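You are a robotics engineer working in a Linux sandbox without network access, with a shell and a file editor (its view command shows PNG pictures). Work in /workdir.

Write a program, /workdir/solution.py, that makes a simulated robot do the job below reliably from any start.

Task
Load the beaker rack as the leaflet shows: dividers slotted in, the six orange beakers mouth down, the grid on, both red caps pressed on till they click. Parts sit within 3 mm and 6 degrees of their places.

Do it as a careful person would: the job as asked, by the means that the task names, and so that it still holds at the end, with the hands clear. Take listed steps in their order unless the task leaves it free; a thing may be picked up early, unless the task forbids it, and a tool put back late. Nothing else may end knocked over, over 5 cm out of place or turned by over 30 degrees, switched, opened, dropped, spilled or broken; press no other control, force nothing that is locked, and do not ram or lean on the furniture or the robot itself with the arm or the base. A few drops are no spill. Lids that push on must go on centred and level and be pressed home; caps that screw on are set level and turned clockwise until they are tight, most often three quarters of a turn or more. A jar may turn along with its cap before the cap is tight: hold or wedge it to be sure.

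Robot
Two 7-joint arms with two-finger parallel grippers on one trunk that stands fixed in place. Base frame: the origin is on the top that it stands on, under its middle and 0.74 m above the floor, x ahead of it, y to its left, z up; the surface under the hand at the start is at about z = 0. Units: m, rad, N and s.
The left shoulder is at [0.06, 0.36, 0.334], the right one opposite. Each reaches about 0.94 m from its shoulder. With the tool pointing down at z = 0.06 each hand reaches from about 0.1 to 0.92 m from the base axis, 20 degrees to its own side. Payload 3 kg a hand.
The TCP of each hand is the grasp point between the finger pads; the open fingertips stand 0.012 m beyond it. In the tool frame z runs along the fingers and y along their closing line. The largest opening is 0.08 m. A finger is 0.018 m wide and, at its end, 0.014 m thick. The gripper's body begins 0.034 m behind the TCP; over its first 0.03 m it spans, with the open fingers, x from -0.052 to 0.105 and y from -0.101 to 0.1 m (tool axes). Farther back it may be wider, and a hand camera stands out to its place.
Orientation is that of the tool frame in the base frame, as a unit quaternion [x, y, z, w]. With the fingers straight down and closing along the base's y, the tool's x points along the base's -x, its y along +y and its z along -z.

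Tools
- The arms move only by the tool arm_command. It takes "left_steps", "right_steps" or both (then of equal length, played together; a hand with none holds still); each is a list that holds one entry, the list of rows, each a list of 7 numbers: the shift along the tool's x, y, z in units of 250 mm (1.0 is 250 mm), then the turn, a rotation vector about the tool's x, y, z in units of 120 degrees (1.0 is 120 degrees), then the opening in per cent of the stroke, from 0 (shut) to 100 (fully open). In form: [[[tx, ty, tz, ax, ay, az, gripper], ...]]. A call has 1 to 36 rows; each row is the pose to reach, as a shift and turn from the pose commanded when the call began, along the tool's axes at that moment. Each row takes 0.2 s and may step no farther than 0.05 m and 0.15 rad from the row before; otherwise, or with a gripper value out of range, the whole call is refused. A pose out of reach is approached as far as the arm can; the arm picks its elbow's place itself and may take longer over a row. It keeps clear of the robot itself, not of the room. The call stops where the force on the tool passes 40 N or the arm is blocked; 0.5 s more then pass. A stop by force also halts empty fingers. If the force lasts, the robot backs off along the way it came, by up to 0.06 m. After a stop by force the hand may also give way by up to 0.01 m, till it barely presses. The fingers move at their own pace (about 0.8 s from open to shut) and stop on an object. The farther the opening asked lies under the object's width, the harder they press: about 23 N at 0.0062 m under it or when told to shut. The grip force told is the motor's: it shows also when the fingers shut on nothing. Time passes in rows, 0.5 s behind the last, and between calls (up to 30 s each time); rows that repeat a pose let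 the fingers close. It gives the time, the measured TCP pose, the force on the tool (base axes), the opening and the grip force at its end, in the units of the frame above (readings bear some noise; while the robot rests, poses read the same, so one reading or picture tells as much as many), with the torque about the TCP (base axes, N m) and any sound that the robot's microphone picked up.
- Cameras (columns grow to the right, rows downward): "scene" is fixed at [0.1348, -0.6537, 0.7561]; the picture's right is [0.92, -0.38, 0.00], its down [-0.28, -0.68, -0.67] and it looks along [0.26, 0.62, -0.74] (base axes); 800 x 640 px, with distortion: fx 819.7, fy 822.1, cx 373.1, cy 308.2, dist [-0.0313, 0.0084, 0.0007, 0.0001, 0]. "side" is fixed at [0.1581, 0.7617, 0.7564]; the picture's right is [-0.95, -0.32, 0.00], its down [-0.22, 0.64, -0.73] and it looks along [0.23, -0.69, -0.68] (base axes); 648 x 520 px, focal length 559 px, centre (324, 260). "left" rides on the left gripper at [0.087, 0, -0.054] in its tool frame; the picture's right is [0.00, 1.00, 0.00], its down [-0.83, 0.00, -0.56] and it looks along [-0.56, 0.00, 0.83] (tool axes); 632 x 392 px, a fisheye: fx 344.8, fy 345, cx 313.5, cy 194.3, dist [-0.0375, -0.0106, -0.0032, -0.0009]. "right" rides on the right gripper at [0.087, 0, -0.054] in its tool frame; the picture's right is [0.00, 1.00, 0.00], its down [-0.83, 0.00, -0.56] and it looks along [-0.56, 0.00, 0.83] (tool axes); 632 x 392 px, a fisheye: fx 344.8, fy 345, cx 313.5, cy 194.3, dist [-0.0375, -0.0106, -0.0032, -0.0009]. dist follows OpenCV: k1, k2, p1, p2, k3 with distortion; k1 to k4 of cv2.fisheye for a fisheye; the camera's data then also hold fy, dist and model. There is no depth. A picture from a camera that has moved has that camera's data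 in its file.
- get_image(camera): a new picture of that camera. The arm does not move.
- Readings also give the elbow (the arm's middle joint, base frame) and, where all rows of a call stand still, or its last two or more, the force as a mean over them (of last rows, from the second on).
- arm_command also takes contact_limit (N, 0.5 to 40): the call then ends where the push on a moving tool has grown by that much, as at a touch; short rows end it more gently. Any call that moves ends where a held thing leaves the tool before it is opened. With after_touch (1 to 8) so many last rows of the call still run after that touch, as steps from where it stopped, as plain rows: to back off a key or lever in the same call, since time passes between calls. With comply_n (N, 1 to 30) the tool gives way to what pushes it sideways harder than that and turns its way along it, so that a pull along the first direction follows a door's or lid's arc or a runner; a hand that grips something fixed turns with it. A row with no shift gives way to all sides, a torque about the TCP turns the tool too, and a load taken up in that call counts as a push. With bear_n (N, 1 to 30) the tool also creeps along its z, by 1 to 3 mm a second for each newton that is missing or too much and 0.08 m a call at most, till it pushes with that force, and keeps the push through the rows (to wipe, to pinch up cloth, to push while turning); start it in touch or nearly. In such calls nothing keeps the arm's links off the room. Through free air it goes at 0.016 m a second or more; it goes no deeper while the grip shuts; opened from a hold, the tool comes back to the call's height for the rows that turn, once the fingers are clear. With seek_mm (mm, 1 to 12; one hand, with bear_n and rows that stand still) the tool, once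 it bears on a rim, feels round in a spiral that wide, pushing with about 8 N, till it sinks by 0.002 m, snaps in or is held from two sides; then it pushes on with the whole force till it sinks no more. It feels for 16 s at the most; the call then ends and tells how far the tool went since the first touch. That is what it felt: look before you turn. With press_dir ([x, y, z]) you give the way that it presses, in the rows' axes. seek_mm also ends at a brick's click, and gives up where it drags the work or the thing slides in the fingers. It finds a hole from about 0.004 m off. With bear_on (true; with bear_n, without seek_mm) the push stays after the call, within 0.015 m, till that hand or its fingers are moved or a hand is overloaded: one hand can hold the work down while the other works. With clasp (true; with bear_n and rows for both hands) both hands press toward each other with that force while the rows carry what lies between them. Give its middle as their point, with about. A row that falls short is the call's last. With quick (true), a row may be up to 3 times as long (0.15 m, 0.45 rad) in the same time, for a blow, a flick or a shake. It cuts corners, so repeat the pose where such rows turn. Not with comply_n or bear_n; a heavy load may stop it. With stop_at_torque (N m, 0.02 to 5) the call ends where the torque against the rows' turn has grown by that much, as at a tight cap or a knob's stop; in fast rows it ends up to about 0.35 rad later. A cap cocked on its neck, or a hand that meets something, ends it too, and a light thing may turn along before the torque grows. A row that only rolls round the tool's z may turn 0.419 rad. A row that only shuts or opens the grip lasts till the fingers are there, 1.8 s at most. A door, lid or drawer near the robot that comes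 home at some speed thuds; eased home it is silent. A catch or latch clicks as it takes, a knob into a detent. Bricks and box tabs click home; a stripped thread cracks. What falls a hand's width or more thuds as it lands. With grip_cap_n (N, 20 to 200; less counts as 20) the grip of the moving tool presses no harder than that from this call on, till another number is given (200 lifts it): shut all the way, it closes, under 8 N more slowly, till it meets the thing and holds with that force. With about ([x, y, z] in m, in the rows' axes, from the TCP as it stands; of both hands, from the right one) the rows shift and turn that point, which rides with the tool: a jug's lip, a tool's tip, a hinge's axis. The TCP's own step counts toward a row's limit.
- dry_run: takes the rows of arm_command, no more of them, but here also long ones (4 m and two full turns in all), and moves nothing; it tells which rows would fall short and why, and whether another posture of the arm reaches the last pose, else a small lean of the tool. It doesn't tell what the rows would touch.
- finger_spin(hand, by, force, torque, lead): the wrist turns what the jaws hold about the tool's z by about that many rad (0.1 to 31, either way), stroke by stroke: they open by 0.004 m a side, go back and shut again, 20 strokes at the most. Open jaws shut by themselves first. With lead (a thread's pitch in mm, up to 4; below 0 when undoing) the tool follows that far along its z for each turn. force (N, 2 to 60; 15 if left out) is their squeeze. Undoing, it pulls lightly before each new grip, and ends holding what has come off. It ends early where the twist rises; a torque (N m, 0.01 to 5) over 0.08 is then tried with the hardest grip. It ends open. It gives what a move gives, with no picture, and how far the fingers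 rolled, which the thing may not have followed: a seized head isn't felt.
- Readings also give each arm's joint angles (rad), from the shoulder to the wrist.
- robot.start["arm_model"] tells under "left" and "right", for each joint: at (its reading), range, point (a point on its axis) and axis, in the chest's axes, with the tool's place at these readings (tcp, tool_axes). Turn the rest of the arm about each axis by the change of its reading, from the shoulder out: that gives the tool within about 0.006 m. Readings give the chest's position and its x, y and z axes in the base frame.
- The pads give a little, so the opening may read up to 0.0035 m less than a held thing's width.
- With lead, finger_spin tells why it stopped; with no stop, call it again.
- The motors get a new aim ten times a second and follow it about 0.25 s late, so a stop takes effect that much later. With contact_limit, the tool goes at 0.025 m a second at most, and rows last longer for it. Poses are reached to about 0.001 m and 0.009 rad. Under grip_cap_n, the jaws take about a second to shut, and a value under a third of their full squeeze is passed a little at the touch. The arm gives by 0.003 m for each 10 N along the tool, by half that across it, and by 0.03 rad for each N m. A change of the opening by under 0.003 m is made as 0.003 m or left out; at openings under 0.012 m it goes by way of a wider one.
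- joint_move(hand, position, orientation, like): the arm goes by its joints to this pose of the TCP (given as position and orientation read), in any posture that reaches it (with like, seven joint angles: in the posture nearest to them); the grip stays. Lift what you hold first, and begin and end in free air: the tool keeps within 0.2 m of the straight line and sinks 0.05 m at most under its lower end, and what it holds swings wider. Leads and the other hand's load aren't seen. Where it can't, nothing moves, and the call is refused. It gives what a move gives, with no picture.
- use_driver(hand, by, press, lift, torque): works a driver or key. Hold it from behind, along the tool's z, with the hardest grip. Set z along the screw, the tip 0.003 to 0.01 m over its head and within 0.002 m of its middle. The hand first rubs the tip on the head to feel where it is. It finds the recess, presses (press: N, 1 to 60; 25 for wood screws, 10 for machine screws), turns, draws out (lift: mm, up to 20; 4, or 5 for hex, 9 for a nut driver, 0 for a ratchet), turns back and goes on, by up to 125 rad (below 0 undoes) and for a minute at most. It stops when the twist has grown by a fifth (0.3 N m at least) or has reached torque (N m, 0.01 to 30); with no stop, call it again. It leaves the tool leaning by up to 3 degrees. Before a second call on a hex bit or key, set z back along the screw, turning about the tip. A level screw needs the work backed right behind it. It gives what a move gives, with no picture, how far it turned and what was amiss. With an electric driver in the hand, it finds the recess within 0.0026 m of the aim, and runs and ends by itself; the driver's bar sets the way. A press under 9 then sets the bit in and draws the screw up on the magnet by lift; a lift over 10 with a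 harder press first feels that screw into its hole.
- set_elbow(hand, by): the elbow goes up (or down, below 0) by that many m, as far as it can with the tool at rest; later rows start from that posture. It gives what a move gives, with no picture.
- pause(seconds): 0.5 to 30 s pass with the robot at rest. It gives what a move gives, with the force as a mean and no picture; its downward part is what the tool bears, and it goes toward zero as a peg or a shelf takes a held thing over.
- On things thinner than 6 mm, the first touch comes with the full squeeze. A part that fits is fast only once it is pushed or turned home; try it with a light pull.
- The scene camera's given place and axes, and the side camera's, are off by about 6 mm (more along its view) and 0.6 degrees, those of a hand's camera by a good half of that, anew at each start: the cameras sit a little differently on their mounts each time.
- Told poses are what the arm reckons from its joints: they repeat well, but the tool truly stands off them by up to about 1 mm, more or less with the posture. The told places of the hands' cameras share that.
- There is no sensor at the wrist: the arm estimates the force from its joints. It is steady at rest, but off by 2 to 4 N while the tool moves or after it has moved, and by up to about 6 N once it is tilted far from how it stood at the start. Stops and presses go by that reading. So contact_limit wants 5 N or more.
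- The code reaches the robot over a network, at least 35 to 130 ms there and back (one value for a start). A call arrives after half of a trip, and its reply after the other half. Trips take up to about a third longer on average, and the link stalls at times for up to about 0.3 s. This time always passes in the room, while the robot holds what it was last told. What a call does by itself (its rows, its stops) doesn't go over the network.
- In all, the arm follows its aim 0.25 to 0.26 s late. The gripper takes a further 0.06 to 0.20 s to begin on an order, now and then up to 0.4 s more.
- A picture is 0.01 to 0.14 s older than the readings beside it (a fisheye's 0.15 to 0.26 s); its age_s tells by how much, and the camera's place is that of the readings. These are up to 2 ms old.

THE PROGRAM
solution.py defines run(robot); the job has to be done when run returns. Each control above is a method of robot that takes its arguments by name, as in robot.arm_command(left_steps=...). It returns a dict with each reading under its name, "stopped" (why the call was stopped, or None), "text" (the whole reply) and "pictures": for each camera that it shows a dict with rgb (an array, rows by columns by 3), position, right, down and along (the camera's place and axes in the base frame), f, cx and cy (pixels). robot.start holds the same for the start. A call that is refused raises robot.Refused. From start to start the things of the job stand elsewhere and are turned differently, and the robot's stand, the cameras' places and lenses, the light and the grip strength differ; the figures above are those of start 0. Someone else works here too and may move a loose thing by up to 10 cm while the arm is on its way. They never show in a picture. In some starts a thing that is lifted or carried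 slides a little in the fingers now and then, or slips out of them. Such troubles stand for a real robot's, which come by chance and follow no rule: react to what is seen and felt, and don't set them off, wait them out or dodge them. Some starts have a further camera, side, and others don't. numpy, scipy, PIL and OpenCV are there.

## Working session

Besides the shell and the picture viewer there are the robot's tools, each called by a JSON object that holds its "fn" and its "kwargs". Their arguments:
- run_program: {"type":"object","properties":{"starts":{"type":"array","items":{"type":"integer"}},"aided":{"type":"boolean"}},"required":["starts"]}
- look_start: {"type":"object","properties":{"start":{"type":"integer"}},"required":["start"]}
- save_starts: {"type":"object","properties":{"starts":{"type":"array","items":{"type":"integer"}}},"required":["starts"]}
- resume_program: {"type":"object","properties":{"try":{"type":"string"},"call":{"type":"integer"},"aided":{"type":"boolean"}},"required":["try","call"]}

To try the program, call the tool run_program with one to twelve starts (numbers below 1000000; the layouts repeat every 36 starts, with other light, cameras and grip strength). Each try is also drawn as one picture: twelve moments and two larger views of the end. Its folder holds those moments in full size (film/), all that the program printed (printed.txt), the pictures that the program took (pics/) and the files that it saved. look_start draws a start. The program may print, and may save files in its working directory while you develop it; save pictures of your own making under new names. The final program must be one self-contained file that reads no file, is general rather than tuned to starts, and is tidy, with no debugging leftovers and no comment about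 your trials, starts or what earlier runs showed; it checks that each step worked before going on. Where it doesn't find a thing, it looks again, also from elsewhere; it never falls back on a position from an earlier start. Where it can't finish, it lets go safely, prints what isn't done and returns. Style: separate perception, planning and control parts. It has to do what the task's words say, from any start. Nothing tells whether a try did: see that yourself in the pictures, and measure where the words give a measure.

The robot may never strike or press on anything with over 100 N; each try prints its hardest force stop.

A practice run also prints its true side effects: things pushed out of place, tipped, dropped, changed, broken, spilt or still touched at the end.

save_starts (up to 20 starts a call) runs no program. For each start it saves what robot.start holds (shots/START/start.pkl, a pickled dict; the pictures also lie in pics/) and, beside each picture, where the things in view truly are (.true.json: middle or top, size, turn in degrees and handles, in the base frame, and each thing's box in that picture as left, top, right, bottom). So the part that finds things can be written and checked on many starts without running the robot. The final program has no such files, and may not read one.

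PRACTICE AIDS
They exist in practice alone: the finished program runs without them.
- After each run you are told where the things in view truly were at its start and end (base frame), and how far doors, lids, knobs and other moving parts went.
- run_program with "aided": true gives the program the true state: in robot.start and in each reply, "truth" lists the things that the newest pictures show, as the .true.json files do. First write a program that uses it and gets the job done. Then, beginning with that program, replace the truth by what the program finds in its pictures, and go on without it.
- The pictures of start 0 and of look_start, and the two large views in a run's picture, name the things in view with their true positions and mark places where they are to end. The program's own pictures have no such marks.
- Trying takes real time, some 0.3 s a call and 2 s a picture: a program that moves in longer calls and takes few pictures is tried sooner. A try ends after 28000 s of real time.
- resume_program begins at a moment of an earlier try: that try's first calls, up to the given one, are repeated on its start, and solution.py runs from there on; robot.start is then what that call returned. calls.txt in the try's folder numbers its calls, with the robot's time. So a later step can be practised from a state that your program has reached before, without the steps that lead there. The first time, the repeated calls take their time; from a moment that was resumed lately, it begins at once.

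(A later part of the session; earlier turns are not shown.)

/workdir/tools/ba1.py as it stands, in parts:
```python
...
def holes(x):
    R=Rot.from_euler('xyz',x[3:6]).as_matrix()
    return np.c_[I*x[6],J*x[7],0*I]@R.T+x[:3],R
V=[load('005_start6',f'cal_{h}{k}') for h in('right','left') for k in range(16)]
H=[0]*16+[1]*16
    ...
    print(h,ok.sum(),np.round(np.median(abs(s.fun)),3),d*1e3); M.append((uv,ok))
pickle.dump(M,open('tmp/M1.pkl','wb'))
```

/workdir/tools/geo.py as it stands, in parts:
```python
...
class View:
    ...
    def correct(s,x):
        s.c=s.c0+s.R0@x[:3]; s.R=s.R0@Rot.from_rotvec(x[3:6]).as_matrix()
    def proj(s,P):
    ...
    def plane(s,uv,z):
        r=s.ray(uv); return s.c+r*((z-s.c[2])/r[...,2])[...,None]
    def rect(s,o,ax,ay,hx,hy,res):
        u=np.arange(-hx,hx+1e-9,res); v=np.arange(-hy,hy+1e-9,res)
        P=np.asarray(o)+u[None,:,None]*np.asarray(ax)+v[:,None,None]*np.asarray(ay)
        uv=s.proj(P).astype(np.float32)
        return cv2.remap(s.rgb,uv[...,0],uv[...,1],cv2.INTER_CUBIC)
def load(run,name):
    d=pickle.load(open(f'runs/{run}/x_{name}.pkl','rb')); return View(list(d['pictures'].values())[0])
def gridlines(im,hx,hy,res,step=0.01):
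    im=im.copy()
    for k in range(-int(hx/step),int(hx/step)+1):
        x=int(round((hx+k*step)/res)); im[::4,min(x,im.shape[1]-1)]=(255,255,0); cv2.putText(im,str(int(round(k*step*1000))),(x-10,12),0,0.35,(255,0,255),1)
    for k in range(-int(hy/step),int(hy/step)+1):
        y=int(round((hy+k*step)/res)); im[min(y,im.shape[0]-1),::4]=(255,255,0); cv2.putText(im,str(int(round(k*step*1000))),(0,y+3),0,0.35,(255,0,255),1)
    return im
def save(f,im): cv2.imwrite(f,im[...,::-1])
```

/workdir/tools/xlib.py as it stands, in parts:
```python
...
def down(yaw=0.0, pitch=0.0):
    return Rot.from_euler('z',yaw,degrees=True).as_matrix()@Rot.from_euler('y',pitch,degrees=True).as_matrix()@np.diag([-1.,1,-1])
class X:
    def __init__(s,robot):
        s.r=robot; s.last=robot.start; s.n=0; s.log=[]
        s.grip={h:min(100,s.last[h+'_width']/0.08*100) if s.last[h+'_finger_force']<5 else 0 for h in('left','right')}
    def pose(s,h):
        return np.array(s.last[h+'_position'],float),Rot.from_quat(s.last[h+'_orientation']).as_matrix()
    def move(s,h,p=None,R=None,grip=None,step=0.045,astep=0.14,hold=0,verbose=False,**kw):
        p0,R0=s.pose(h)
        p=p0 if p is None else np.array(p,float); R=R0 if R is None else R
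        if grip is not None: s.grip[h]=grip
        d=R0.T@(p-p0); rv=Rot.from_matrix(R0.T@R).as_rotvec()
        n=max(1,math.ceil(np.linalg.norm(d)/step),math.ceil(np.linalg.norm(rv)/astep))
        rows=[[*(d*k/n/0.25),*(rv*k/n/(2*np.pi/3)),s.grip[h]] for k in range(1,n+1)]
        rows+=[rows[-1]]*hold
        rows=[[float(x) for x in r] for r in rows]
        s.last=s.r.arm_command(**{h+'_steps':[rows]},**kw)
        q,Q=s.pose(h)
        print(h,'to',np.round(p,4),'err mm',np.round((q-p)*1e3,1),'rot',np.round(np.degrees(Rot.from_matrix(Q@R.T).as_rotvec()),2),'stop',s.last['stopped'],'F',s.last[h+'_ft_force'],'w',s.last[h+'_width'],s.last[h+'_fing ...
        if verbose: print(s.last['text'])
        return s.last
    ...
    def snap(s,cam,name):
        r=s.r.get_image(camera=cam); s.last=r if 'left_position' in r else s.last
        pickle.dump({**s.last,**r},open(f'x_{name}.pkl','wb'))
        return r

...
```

```bash
cd /workdir; cat > tools/kin.py <<'E'
import numpy as np
from scipy.spatial.transform import Rotation as Rot
def rot(a,t):
    K=np.array([[0,-a[2],a[1]],[a[2],0,-a[0]],[-a[1],a[0],0]]); return np.eye(3)+np.sin(t)*K+(1-np.cos(t))*K@K
class Kin:
    def __init__(s,start,h):
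        m=start['arm_model'][h]; s.at=np.array(m['at']); s.rng=np.array(m['range']); s.pt=np.array(m['point'])+np.array(start['chest position'])
        s.ax=np.array(m['axis']); s.ax/=np.linalg.norm(s.ax,axis=1)[:,None]; s.tcp=np.array(m['tcp'])+np.array(start['chest position']); s.T=np.array(m['tool_axes']).T
    def fk(s,q):
        R=np.eye(3); t=np.zeros(3); P=[];A=[]
        for i in range(7):
            P.append(R@s.pt[i]+t); A.append(R@s.ax[i])
            r=rot(s.ax[i],q[i]-s.at[i]); t=t+R@(s.pt[i]-r@s.pt[i]); R=R@r
        return R@s.tcp+t,R@s.T,np.array(P),np.array(A)
E
cat > tools/ba2.py <<'E'
import sys; sys.path.insert(0,'tools')
src=open('tools/ba1.py').read()
exec(src[:src.index('M=[]')])
from kin import *
M=pickle.load(open('tmp/M1.pkl','rb'))
st=pickle.load(open('shots/6/start.pkl','rb'))
hs=['right','left']; K=[Kin(st,h) for h in hs]
D=[pickle.load(open(f'runs/005_start6/x_cal_{h}{k}.pkl','rb')) for h in hs for k in range(16)]
keep=[i for i in range(32) if i!=12]
FK=[K[h].fk(np.array(d[hs[h]+'_joint angles'])) for d,h in zip(D,H)]
print('fk err',np.array([np.array(d[hs[h]+'_position'])-f[0] for d,h,f in zip(D,H,FK)]).std(0)*1e3)
for i in (0,5,9,20):
    d=D[i];h=hs[H[i]];Rt=Rot.from_quat(d[h+'_orientation']).as_matrix(); print(Rt.T@(V[i].c0-d[h+'_position'])*1e3,(Rt.T@V[i].R0).ravel().round(4).tolist())
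def pose(i,y,mode):
    v=V[i];h=H[i]; v.correct(y[8+6*h:14+6*h])
    if mode:
        dq=y[20+7*h:27+7*h]; _,_,Pj,A=FK[i]
        v.c=v.c+(np.cross(A,v.c-Pj)*dq[:,None]).sum(0); v.R=Rot.from_rotvec(dq@A).as_matrix()@v.R
for mode in (0,1):
    def f(y):
        P,R=holes(y); r=[]
        for i in keep:
            pose(i,y,mode); uv,ok=M[i]; r.append((V[i].proj(P[ok])-uv[ok]).ravel()[::3])
        return np.concatenate(r+[y[20:]/0.002*2])
    y=np.r_[x,np.zeros(12+14)]
    s=least_squares(f,y,loss='soft_l1',f_scale=1,x_scale=1e-3); y=s.x
    print('mode',mode,'med',np.median(abs(s.fun)),'rack',y[:8]*1e3,np.degrees(y[5]),'\n',y[8:20].reshape(2,6)*1e3,'\n',y[20:].reshape(2,7)*1e3); print(y[6]*1e3,y[7]*1e3)
    P,R=holes(y); E=[]
    for i in keep:
        pose(i,y,mode); uv,ok=M[i]; E.append((V[i].plane(uv[ok],y[2])-P[ok]).mean(0)[:2]*1e3)
    print(np.array(E).T)
    pickle.dump((y,[(V[i].c,V[i].R) for i in range(32)]),open('tmp/ba2.pkl','wb'))
E
python3 tools/ba2.py
```

```text
fk err [0.38 0.3  0.29]
[ 86.17  -0.33 -54.21] [0.0012, -0.8269, -0.5624, 1.0, 0.0023, -0.0012, 0.0023, -0.5624, 0.8269]
[ 86.37  -0.75 -53.94] [-0.0006, -0.8264, -0.5631, 1.0, -0.0005, -0.0003, -0.0, -0.5631, 0.8264]
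[ 87.29   0.29 -53.75] [0.0004, -0.8278, -0.561, 1.0, -0.0005, 0.0013, -0.0014, -0.561, 0.8278]
[ 86.81   0.57 -53.22] [-0.0001, -0.8266, -0.5628, 1.0, 0.0006, -0.001, 0.0011, -0.5628, 0.8266]
mode 0 med 0.3261467125643662 rack [255.45 -11.36   7.91  -0.15  -0.82 356.62  12.15  12.62] 20.432542192490704 
 [[-0.04 -2.7   3.77  2.26 -2.5  -4.68]
 [ 3.36 -2.15 -0.36 -7.21 -1.15  2.6 ]] 
 [[0. 0. 0. 0. 0. 0. 0.]
 [0. 0. 0. 0. 0. 0. 0.]]
12.14904265034873 12.624158464071963
[[ 0.32  0.17  0.27  0.3   0.44  0.59  0.48  0.39  0.43  0.81  0.51  0.15  0.35  0.42  0.4  -0.3   0.02 -0.11 -0.17 -0.16 -0.16 -0.56 -0.65 -0.74 -0.49 -0.96 -0.31 -0.41 -0.24 -0.45 -0.2 ]
 [-0.28  0.07  0.03  0.05  0.22 -0.12 -0.43 -0.52 -0.54 -0.13 -0.43 -0.26  0.14  0.01 -0.32 -0.22  0.22  0.15  0.23  0.35  0.23  0.29 -0.07 -0.01  0.06  0.2  -0.13  0.28  0.49  0.01  0.44]]
mode 1 med 0.14465313609476027 rack [255.49 -11.25   7.86   0.31  -1.83 358.5   12.16  12.62] 20.54049494442093 
 [[-1.05 -2.67  3.69  1.6   0.57 -4.94]
 [ 2.67 -3.04 -0.06 -8.97  1.41  1.54]] 
 [[ 1.38  0.76 -0.12 -0.12 -0.09 -0.58  0.02]
 [-0.01 -0.58 -0.6  -0.47 -0.97  0.23  0.  ]]
12.155645129414488 12.624168939265992
[[ 0.12 -0.15 -0.05  0.    0.05  0.35  0.19 -0.06 -0.19  0.19  0.04 -0.02  0.02 -0.11  0.09  0.16  0.24  0.09  0.07  0.09  0.09 -0.15  0.    0.07  0.24 -0.24  0.07 -0.2   0.01 -0.08  0.04]
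 [ 0.    0.01  0.08  0.04  0.23  0.07 -0.05 -0.07 -0.11  0.07  0.07 -0.09  0.21  0.04 -0.23 -0.12  0.04  0.02  0.07 -0.02  0.04  0.26 -0.07 -0.16 -0.17  0.26  0.05 -0.03  0.19 -0.33  0.14]]
```

```bash
cd /workdir; cat > tools/meas.py <<'E'
import sys; sys.path.insert(0,'tools')
from geo import *
np.set_printoptions(precision=2,suppress=True,linewidth=200)
y,PS=pickle.load(open('tmp/ba2.pkl','rb'))
V=[load('005_start6',f'cal_{h}{k}') for h in('right','left') for k in range(16)]
for v,(c,R) in zip(V,PS): v.c,v.R=c,R
RR=Rot.from_euler('z',y[5]).as_matrix(); O=np.r_[y[:2],0.003]
W=lambda p: O+RR@np.array(p,float)
def stack(o,ax,ay,hx,hy,res,idx=None):
    ims=[]
    for i,v in enumerate(V):
        if idx is not None and i not in idx: continue
        im=v.rect(W(o),RR@ax,RR@ay,hx,hy,res).astype(np.float32); im[im.sum(2)==0]=np.nan; ims.append(im)
    return np.array(ims)
def gain(im,g=1.8): return np.clip(np.nan_to_num(im)*g,0,255).astype(np.uint8)
E
python3 - <<'E'
exec(open('tools/meas.py').read())
import warnings; warnings.simplefilter('ignore')
def sharp(o,hx,hy):
    S=stack(o,[1,0,0],[0,1,0],hx,hy,0.0005); m=np.nanmean(S[...,2],0); return np.nanmean(np.gradient(m)[0]**2+np.gradient(m)[1]**2)
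for z in np.arange(0.040,0.056,0.001): print(round(z,3),round(sharp([0,0.068,z],0.08,0.008),1),round(sharp([0,-0.068,z],0.08,0.008),1),round(sharp([0.102,0.04,z],0.008,0.02),1))
for z in np.arange(0.08,0.096,0.001): print(round(z,3),round(sharp([0.113,0,z],0.012,0.012),1),round(sharp([-0.113,0,z],0.012,0.012),1))
E
```

```text
0.04 4.0 3.1 2.4
0.041 4.7 3.3 2.7
0.042 5.9 3.6 3.2
0.043 7.9 4.2 4.2
0.044 10.8 5.3 6.4
0.045 14.8 7.4 10.4
0.046 20.7 11.0 16.2
0.047 28.7 16.4 24.0
0.048 38.2 23.1 33.2
0.049 46.8 29.5 41.3
0.05 48.1 32.2 43.2
0.051 39.5 28.9 36.8
0.052 28.9 22.0 27.4
0.053 21.1 15.3 19.4
0.054 15.3 10.4 13.5
0.055 11.3 7.2 9.2
0.08 5.3 2.0
0.081 5.9 2.3
0.082 6.1 2.6
0.083 6.3 3.1
0.084 7.5 3.8
0.085 10.0 5.1
0.086 13.6 6.6
0.087 16.9 7.4
0.088 19.0 7.7
0.089 18.9 7.1
0.09 16.2 6.1
0.091 12.9 5.0
0.092 10.5 4.2
0.093 8.8 3.7
0.094 7.7 3.2
0.095 7.0 2.8
```

```bash
cd /workdir; python3 - <<'E'
exec(open('tools/meas.py').read())
import warnings; warnings.simplefilter('ignore')
r=0.0002
a=gridlines(gain(np.nanmedian(stack([0,0,0.0497],[1,0,0],[0,1,0],0.13,0.08,r),0)),0.13,0.08,r)
r2=0.0001
T=[]
for o in ([0.113,0,0.0882],[0.113,0,0.108],[-0.113,0,0.0882],[-0.113,0,0.108]):
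    T.append(gridlines(gain(np.nanmedian(stack(o,[1,0,0],[0,1,0],0.016,0.016,r2),0)),0.016,0.016,r2,0.004))
b=np.hstack(T); b=np.pad(b,((0,0),(0,a.shape[1]-b.shape[1]),(0,0)))
c=gridlines(gain(np.nanmedian(stack([0,0,0.0],[1,0,0],[0,0,-1],0.13,0.12,r,[1,2,3,4,5,6,7,12,22,23,29,30][5:6]),0)),0.13,0.12,r)[:650]
save('tmp/a.png',np.vstack([a,b,c]))
E
```

```text
(no output)
```

View /workdir/tmp/a.png

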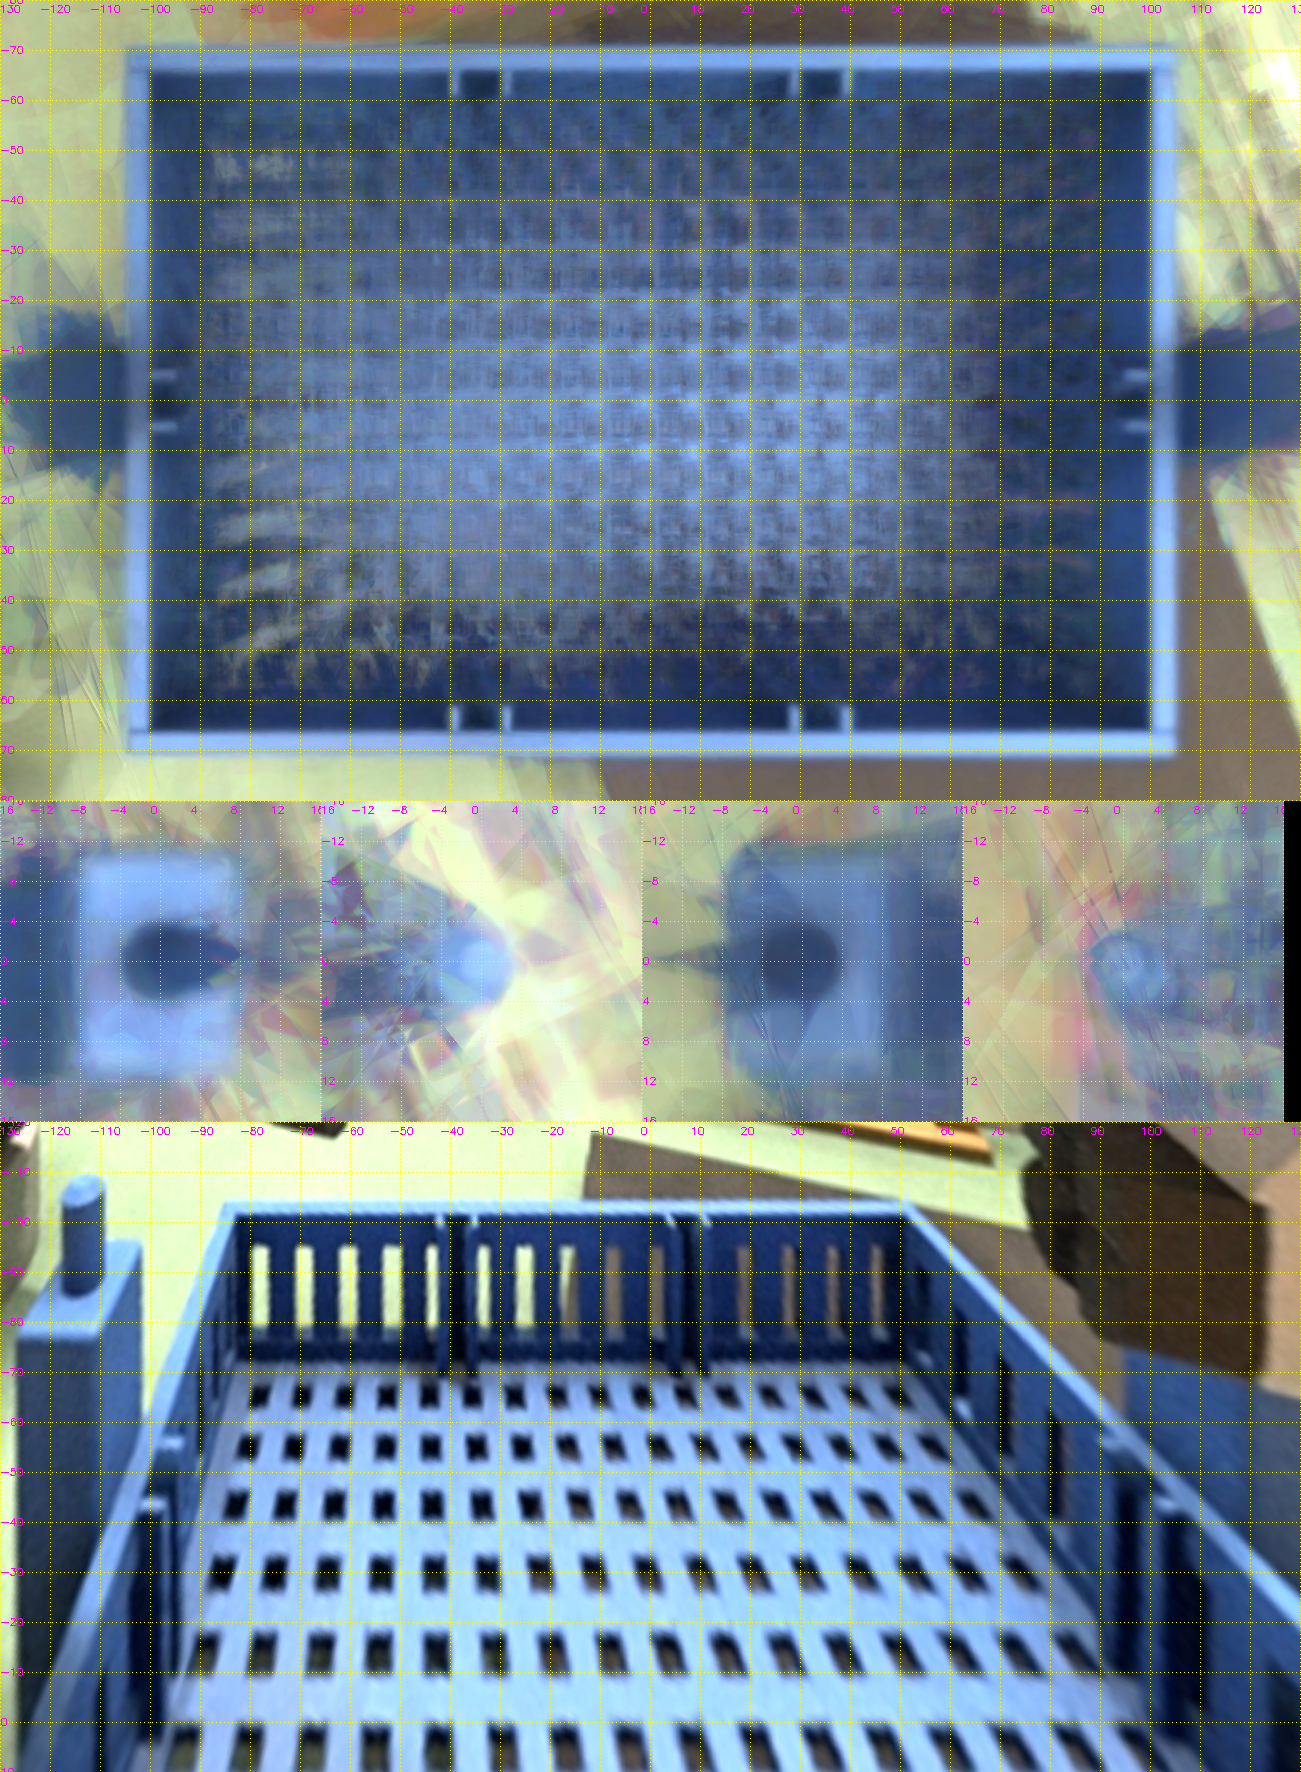

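```bash
cd /workdir; cat >> tools/meas.py <<'E'
HE={'right':np.array([-0.04,-2.7,3.77,2.26,-2.5,-4.68])*1e-3,'left':np.array([3.36,-2.15,-0.36,-7.21,-1.15,2.6])*1e-3}
def L(run,n,h):
    v=load(run,n); v.correct(HE[h]); return v
def panel(v,o,ax,ay,hx,hy,res,step=0.01,g=1.3): return gridlines(gain(v.rect(o,ax,ay,hx,hy,res).astype(float),g),hx,hy,res,step)
def vs(ims):
    w=max(i.shape[1] for i in ims); return np.vstack([np.pad(i,((0,0),(0,w-i.shape[1]),(0,0))) for i in ims])
def hs(ims):
    w=max(i.shape[0] for i in ims); return np.hstack([np.pad(i,((0,w-i.shape[0]),(0,0),(0,0))) for i in ims])
E
python3 - <<'E'
exec(open('tools/meas.py').read())
a=np.radians(-93); ax=np.array([np.cos(a),np.sin(a),0]); ay=np.array([np.sin(a),-np.cos(a),0])
v0=L('004_start6','grid0','right'); v1=L('004_start6','grid1','right')
ims=[panel(v1,[0.48,0.035,0.005],ax,ay,0.13,0.05,0.0002,g=1),panel(v0,[0.48,0.035,0.005],ax,ay,0.13,0.05,0.0002,g=1),
 hs([panel(v,[0.48,0.035,0.028],ax,ay,0.04,0.02,0.0002,g=1) for v in (v0,v1)]+[panel(v1,np.array([0.48,0.035,0.02])+ay*0.006,ax,[0,0,-1],0.04,0.02,0.0002,g=1)])]
v=L('005_start6','held0','right')
ims.append(panel(v,[0.4005,0.1,0.226],[1,0,0],[0,0,-1],0.13,0.06,0.0002))
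save('tmp/a.png',vs(ims))
E
```

```text
(no output)
```

View /workdir/tmp/a.png

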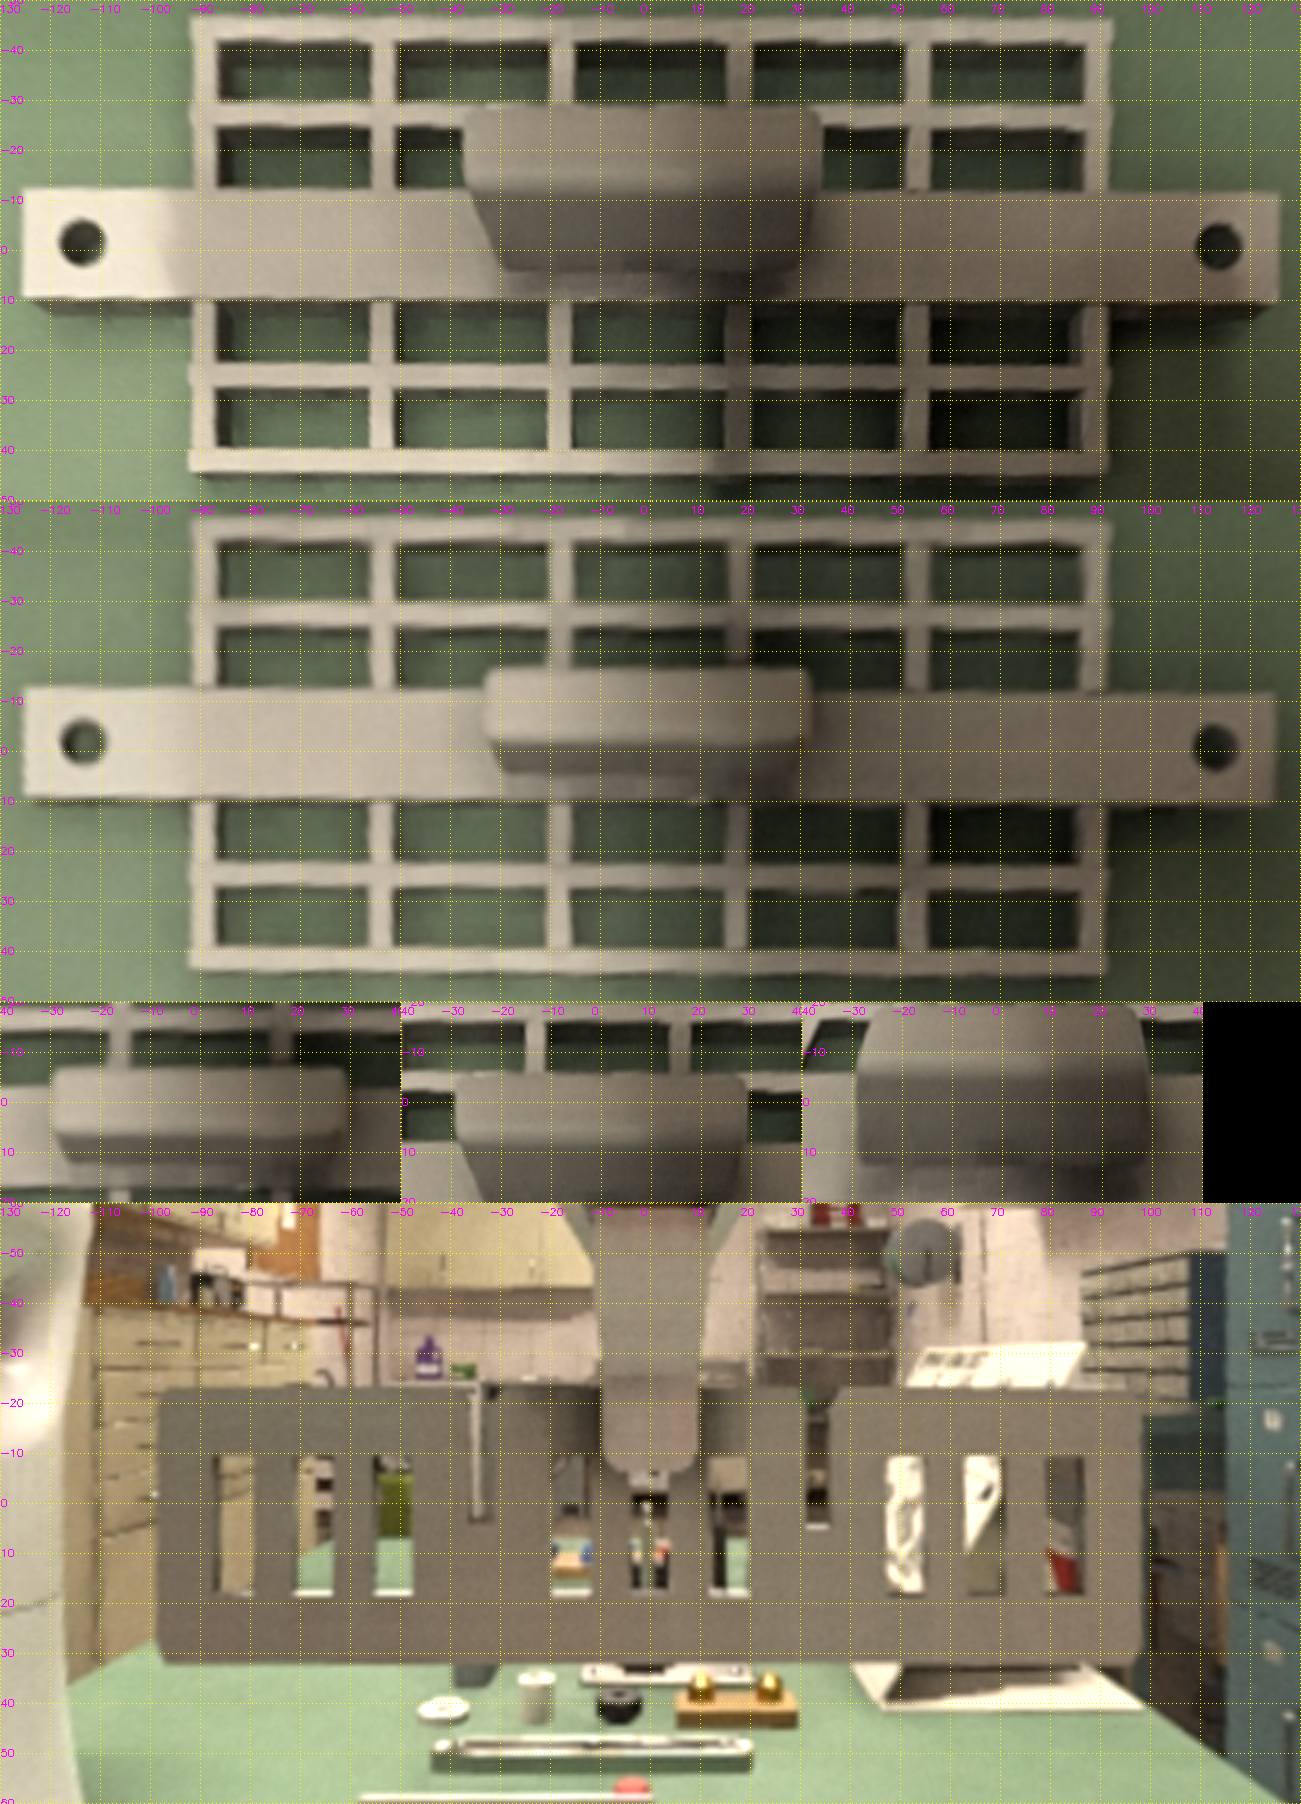

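```bash
cd /workdir; python3 - <<'E'
exec(open('tools/meas.py').read())
g0=L('005_start6','grip0','right'); g2=L('005_start6','grip2','right')
a=hs([panel(g0,[0.399,0.1,0.30],[1,0,0],[0,0,-1],0.12,0.07,0.0003),panel(g2,[0.4,0.1,0.30],[1,0,0],[0,0,-1],0.13,0.07,0.0003)])
def side(v,c,hx,hy,res,step,g=1.3):
    d=np.array(c)-v.c; d[2]=0; d/=np.linalg.norm(d)
    return panel(v,c,[d[1],-d[0],0],[0,0,-1],hx,hy,res,step,g)
vb=L('004_start6','beak1','right'); vc=L('004_start6','cap0','left'); vd=L('004_start6','div3','left')
b=hs([side(vb,[0.458,-0.164,0.04],0.04,0.07,0.0003,0.01),side(vc,[0.386,0.446,0.01],0.02,0.03,0.00012,0.005,2.5),panel(vd,[0.335,0.334,0.036],[1,0,0],[0,0,-1],0.08,0.04,0.0002,g=2)])
save('tmp/a.png',vs([a,b]))
E
```

```text
(no output)
```

View /workdir/tmp/a.png

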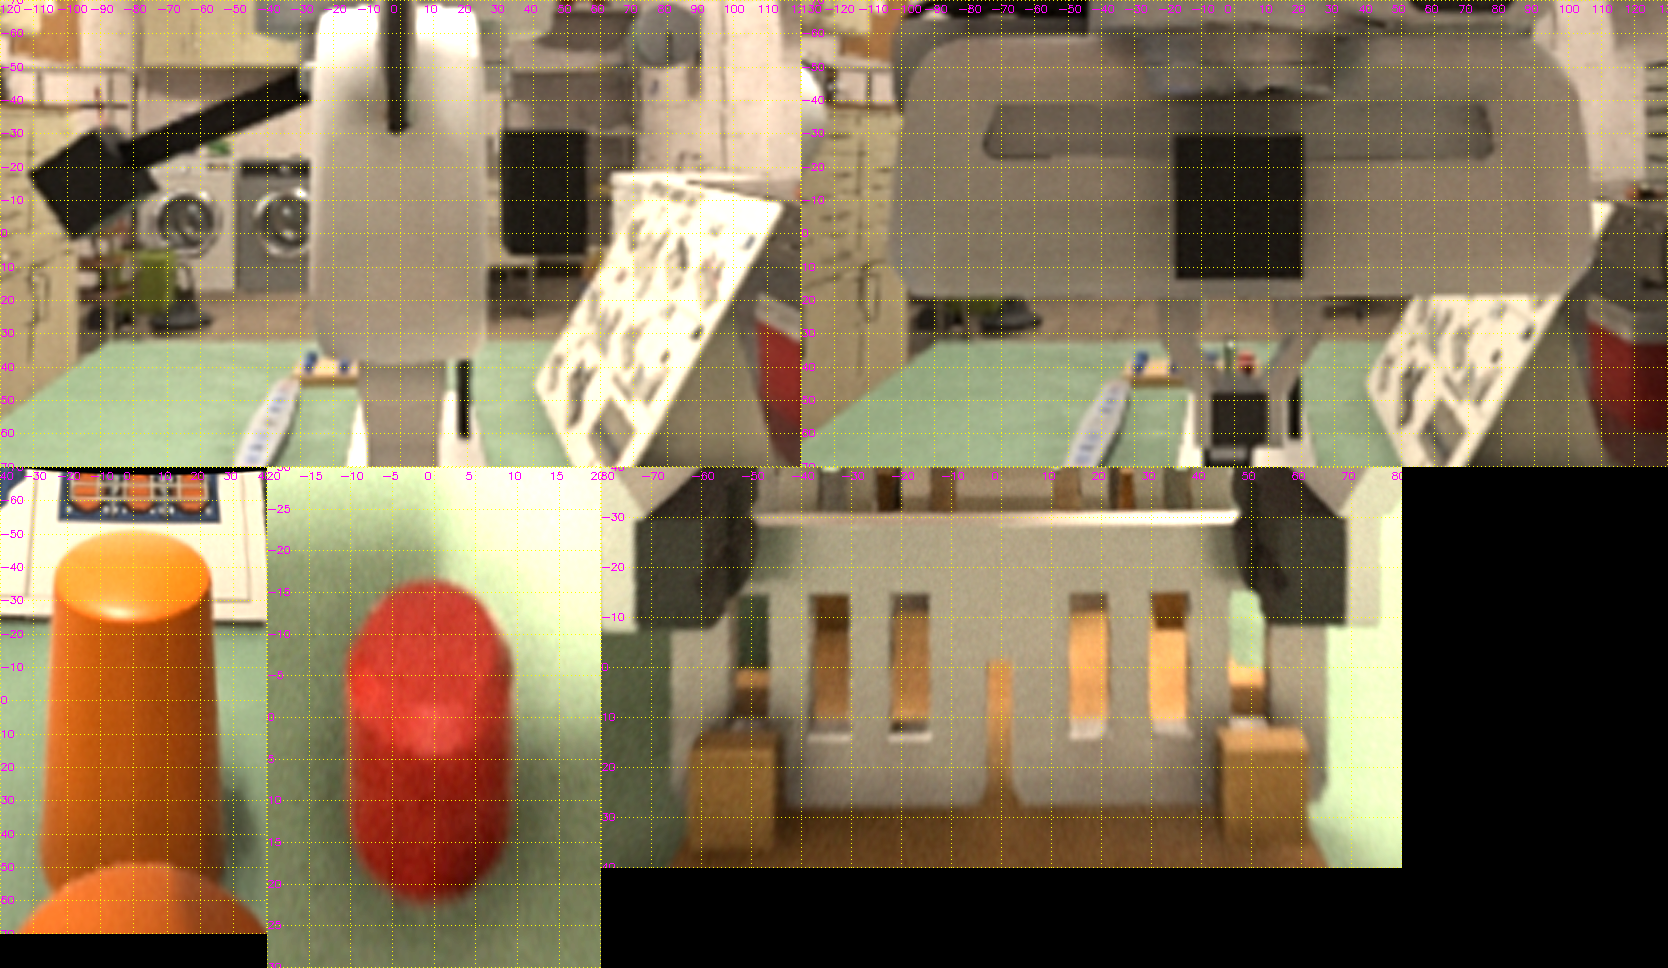

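```bash
cd /workdir; python3 - <<'E'
import sys; sys.path.insert(0,'tools')
from geo import *
ims=[]
for s,c in [(21,'scene'),(22,'scene'),(6,'scene'),(14,'scene'),(16,'scene'),(13,'scene')]:
    v=View(pickle.load(open(f'shots/{s}/start.pkl','rb'))['pictures'][c])
    ims.append(gridlines(v.rect([0.3,0,0],[0,-1,0],[-1,0,0],0.7,0.5,0.0016),0.7,0.5,0.0016,0.1))
save('tmp/a.png',np.vstack([np.hstack(ims[i:i+2]) for i in(0,2,4)]))
E
```

```text
(no output)
```

View /workdir/tmp/a.png

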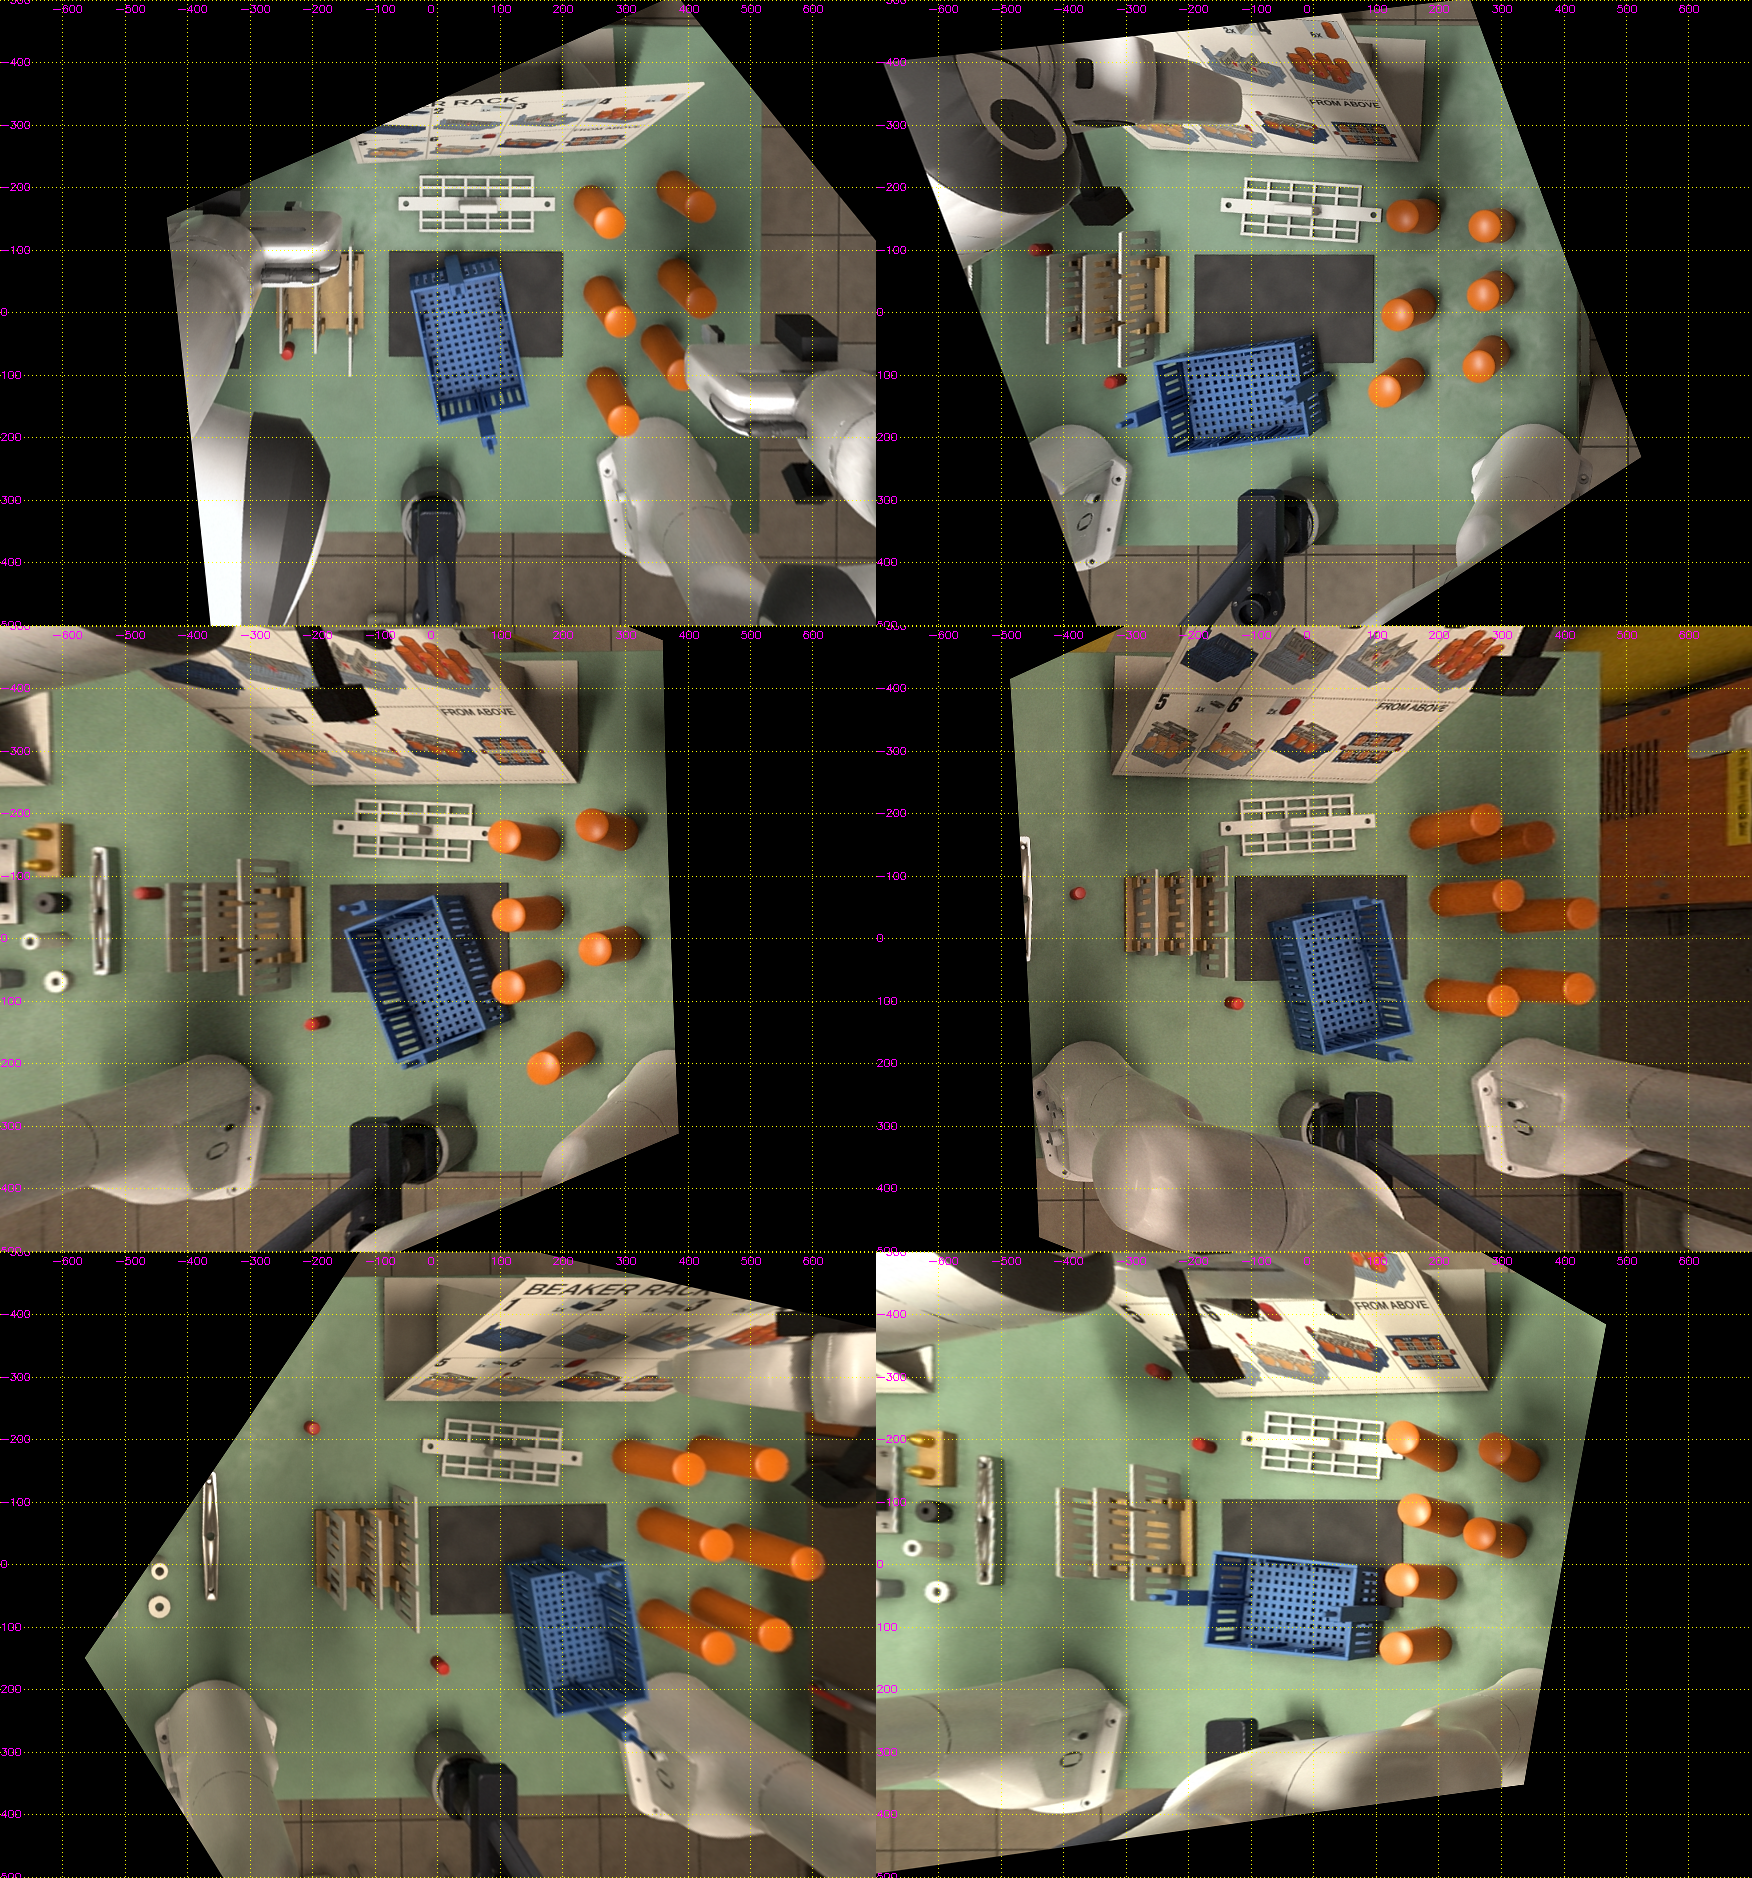

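```bash
cd /workdir; python3 - <<'E'
s=open('tools/xlib.py').read()
s=s.replace("        p0,R0=s.pose(h)\n        p=p0","        p0,R0=s.cmd.get(h) or s.pose(h)\n        p=p0").replace("s.log=[]","s.log=[]; s.cmd={}").replace("        q,Q=s.pose(h)\n","        q,Q=s.pose(h); s.cmd[h]=None if s.last['stopped'] else (p,R)\n")
s+='''
    def jm(s,h,p,R,like=None,verbose=False):
        kw={} if like is None else {'like':[float(x) for x in like]}
        s.last=s.r.joint_move(hand=h,position=[float(x) for x in p],orientation=[float(x) for x in Rot.from_matrix(R).as_quat()],**kw)
        s.cmd[h]=(np.array(p,float),R); s.rep(h,'jm')
        if verbose: print(s.last['text'])
    def rep(s,h,tag=''):
        q,Q=s.pose(h); p,R=s.cmd[h] or (q,Q)
        print(tag,h,np.round(p,4),'err mm',np.round((q-p)*1e3,1),'rot',np.round(np.degrees(Rot.from_matrix(Q@R.T).as_rotvec()),2),'stop',s.last['stopped'],'F',s.last[h+'_ft_force'],'q',s.last[h+'_joint angles'],'t',s.last['time'])
    def pause(s,h,t):
        s.last=s.r.pause(seconds=t); s.rep(h,'pause')
'''
open('tools/xlib.py','w').write(s)
E
cat tools/xlib.py > solution.py; cat >> solution.py <<'E'
def run(robot):
    x=X(robot)
    for h in('right','left'):
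        p,R=x.pose(h); x.move(h,[p[0],p[1],0.40])
    x.jm('left',[0.30,0.70,0.45],down(55),like=[-0.95,-0.3,0,2.2,0,1.3,0],verbose=True)
    x.pause('left',1)
    h='right'
    x.jm(h,[0.3,0.0,0.2],down(30),like=[0.98,-0.1,0,2.6,0,0.6,0.4]); x.pause(h,0.5); x.pause(h,1)
    for p,yw in [([0.25,-0.02,0.16],20),([0.33,0.1,0.18],-40),([0.25,-0.02,0.16],20),([0.4,-0.1,0.2],90)]:
        x.move(h,p,down(yw)); x.pause(h,0.5); x.pause(h,1); x.move(h,p,down(yw),hold=2)
        for d in (0.0005,0.001,0.0015,0.001,0.0005,0): x.move(h,np.array(p)+[d,0,0],down(yw+d*200))
        x.move(h,np.array(p)-[0,0,0.02],down(yw),step=0.004); x.move(h,np.array(p)-[0,0,0.04],down(yw),contact_limit=6)
    r=robot.dry_run(right_steps=[[[0,0,0.1,0,0,0,100],[-2.5,0,0.1,0,0,0,100]]]); print(r)
    x.move(h,[0.45,0.0,0.35],down(90))
    x.move(h,[0.45,0.0,0.35],down(180,-55)); x.snap(h,'pole')
    x.move(h,[0.45,0.0,0.35],down(90))
    x.jm(h,[0.3,0.0,0.25],down(-60),like=[0.98,-0.1,0,2.6,0,0.6,2.0])
    x.jm(h,[0.35,-0.36,0.25],down(0),like=[0,-0.8,0,3.0,0,0.9,0])
    x.snap('scene','s')
    print([m for m in dir(robot) if not m.startswith('_')])
E
```

```text
(no output)
```

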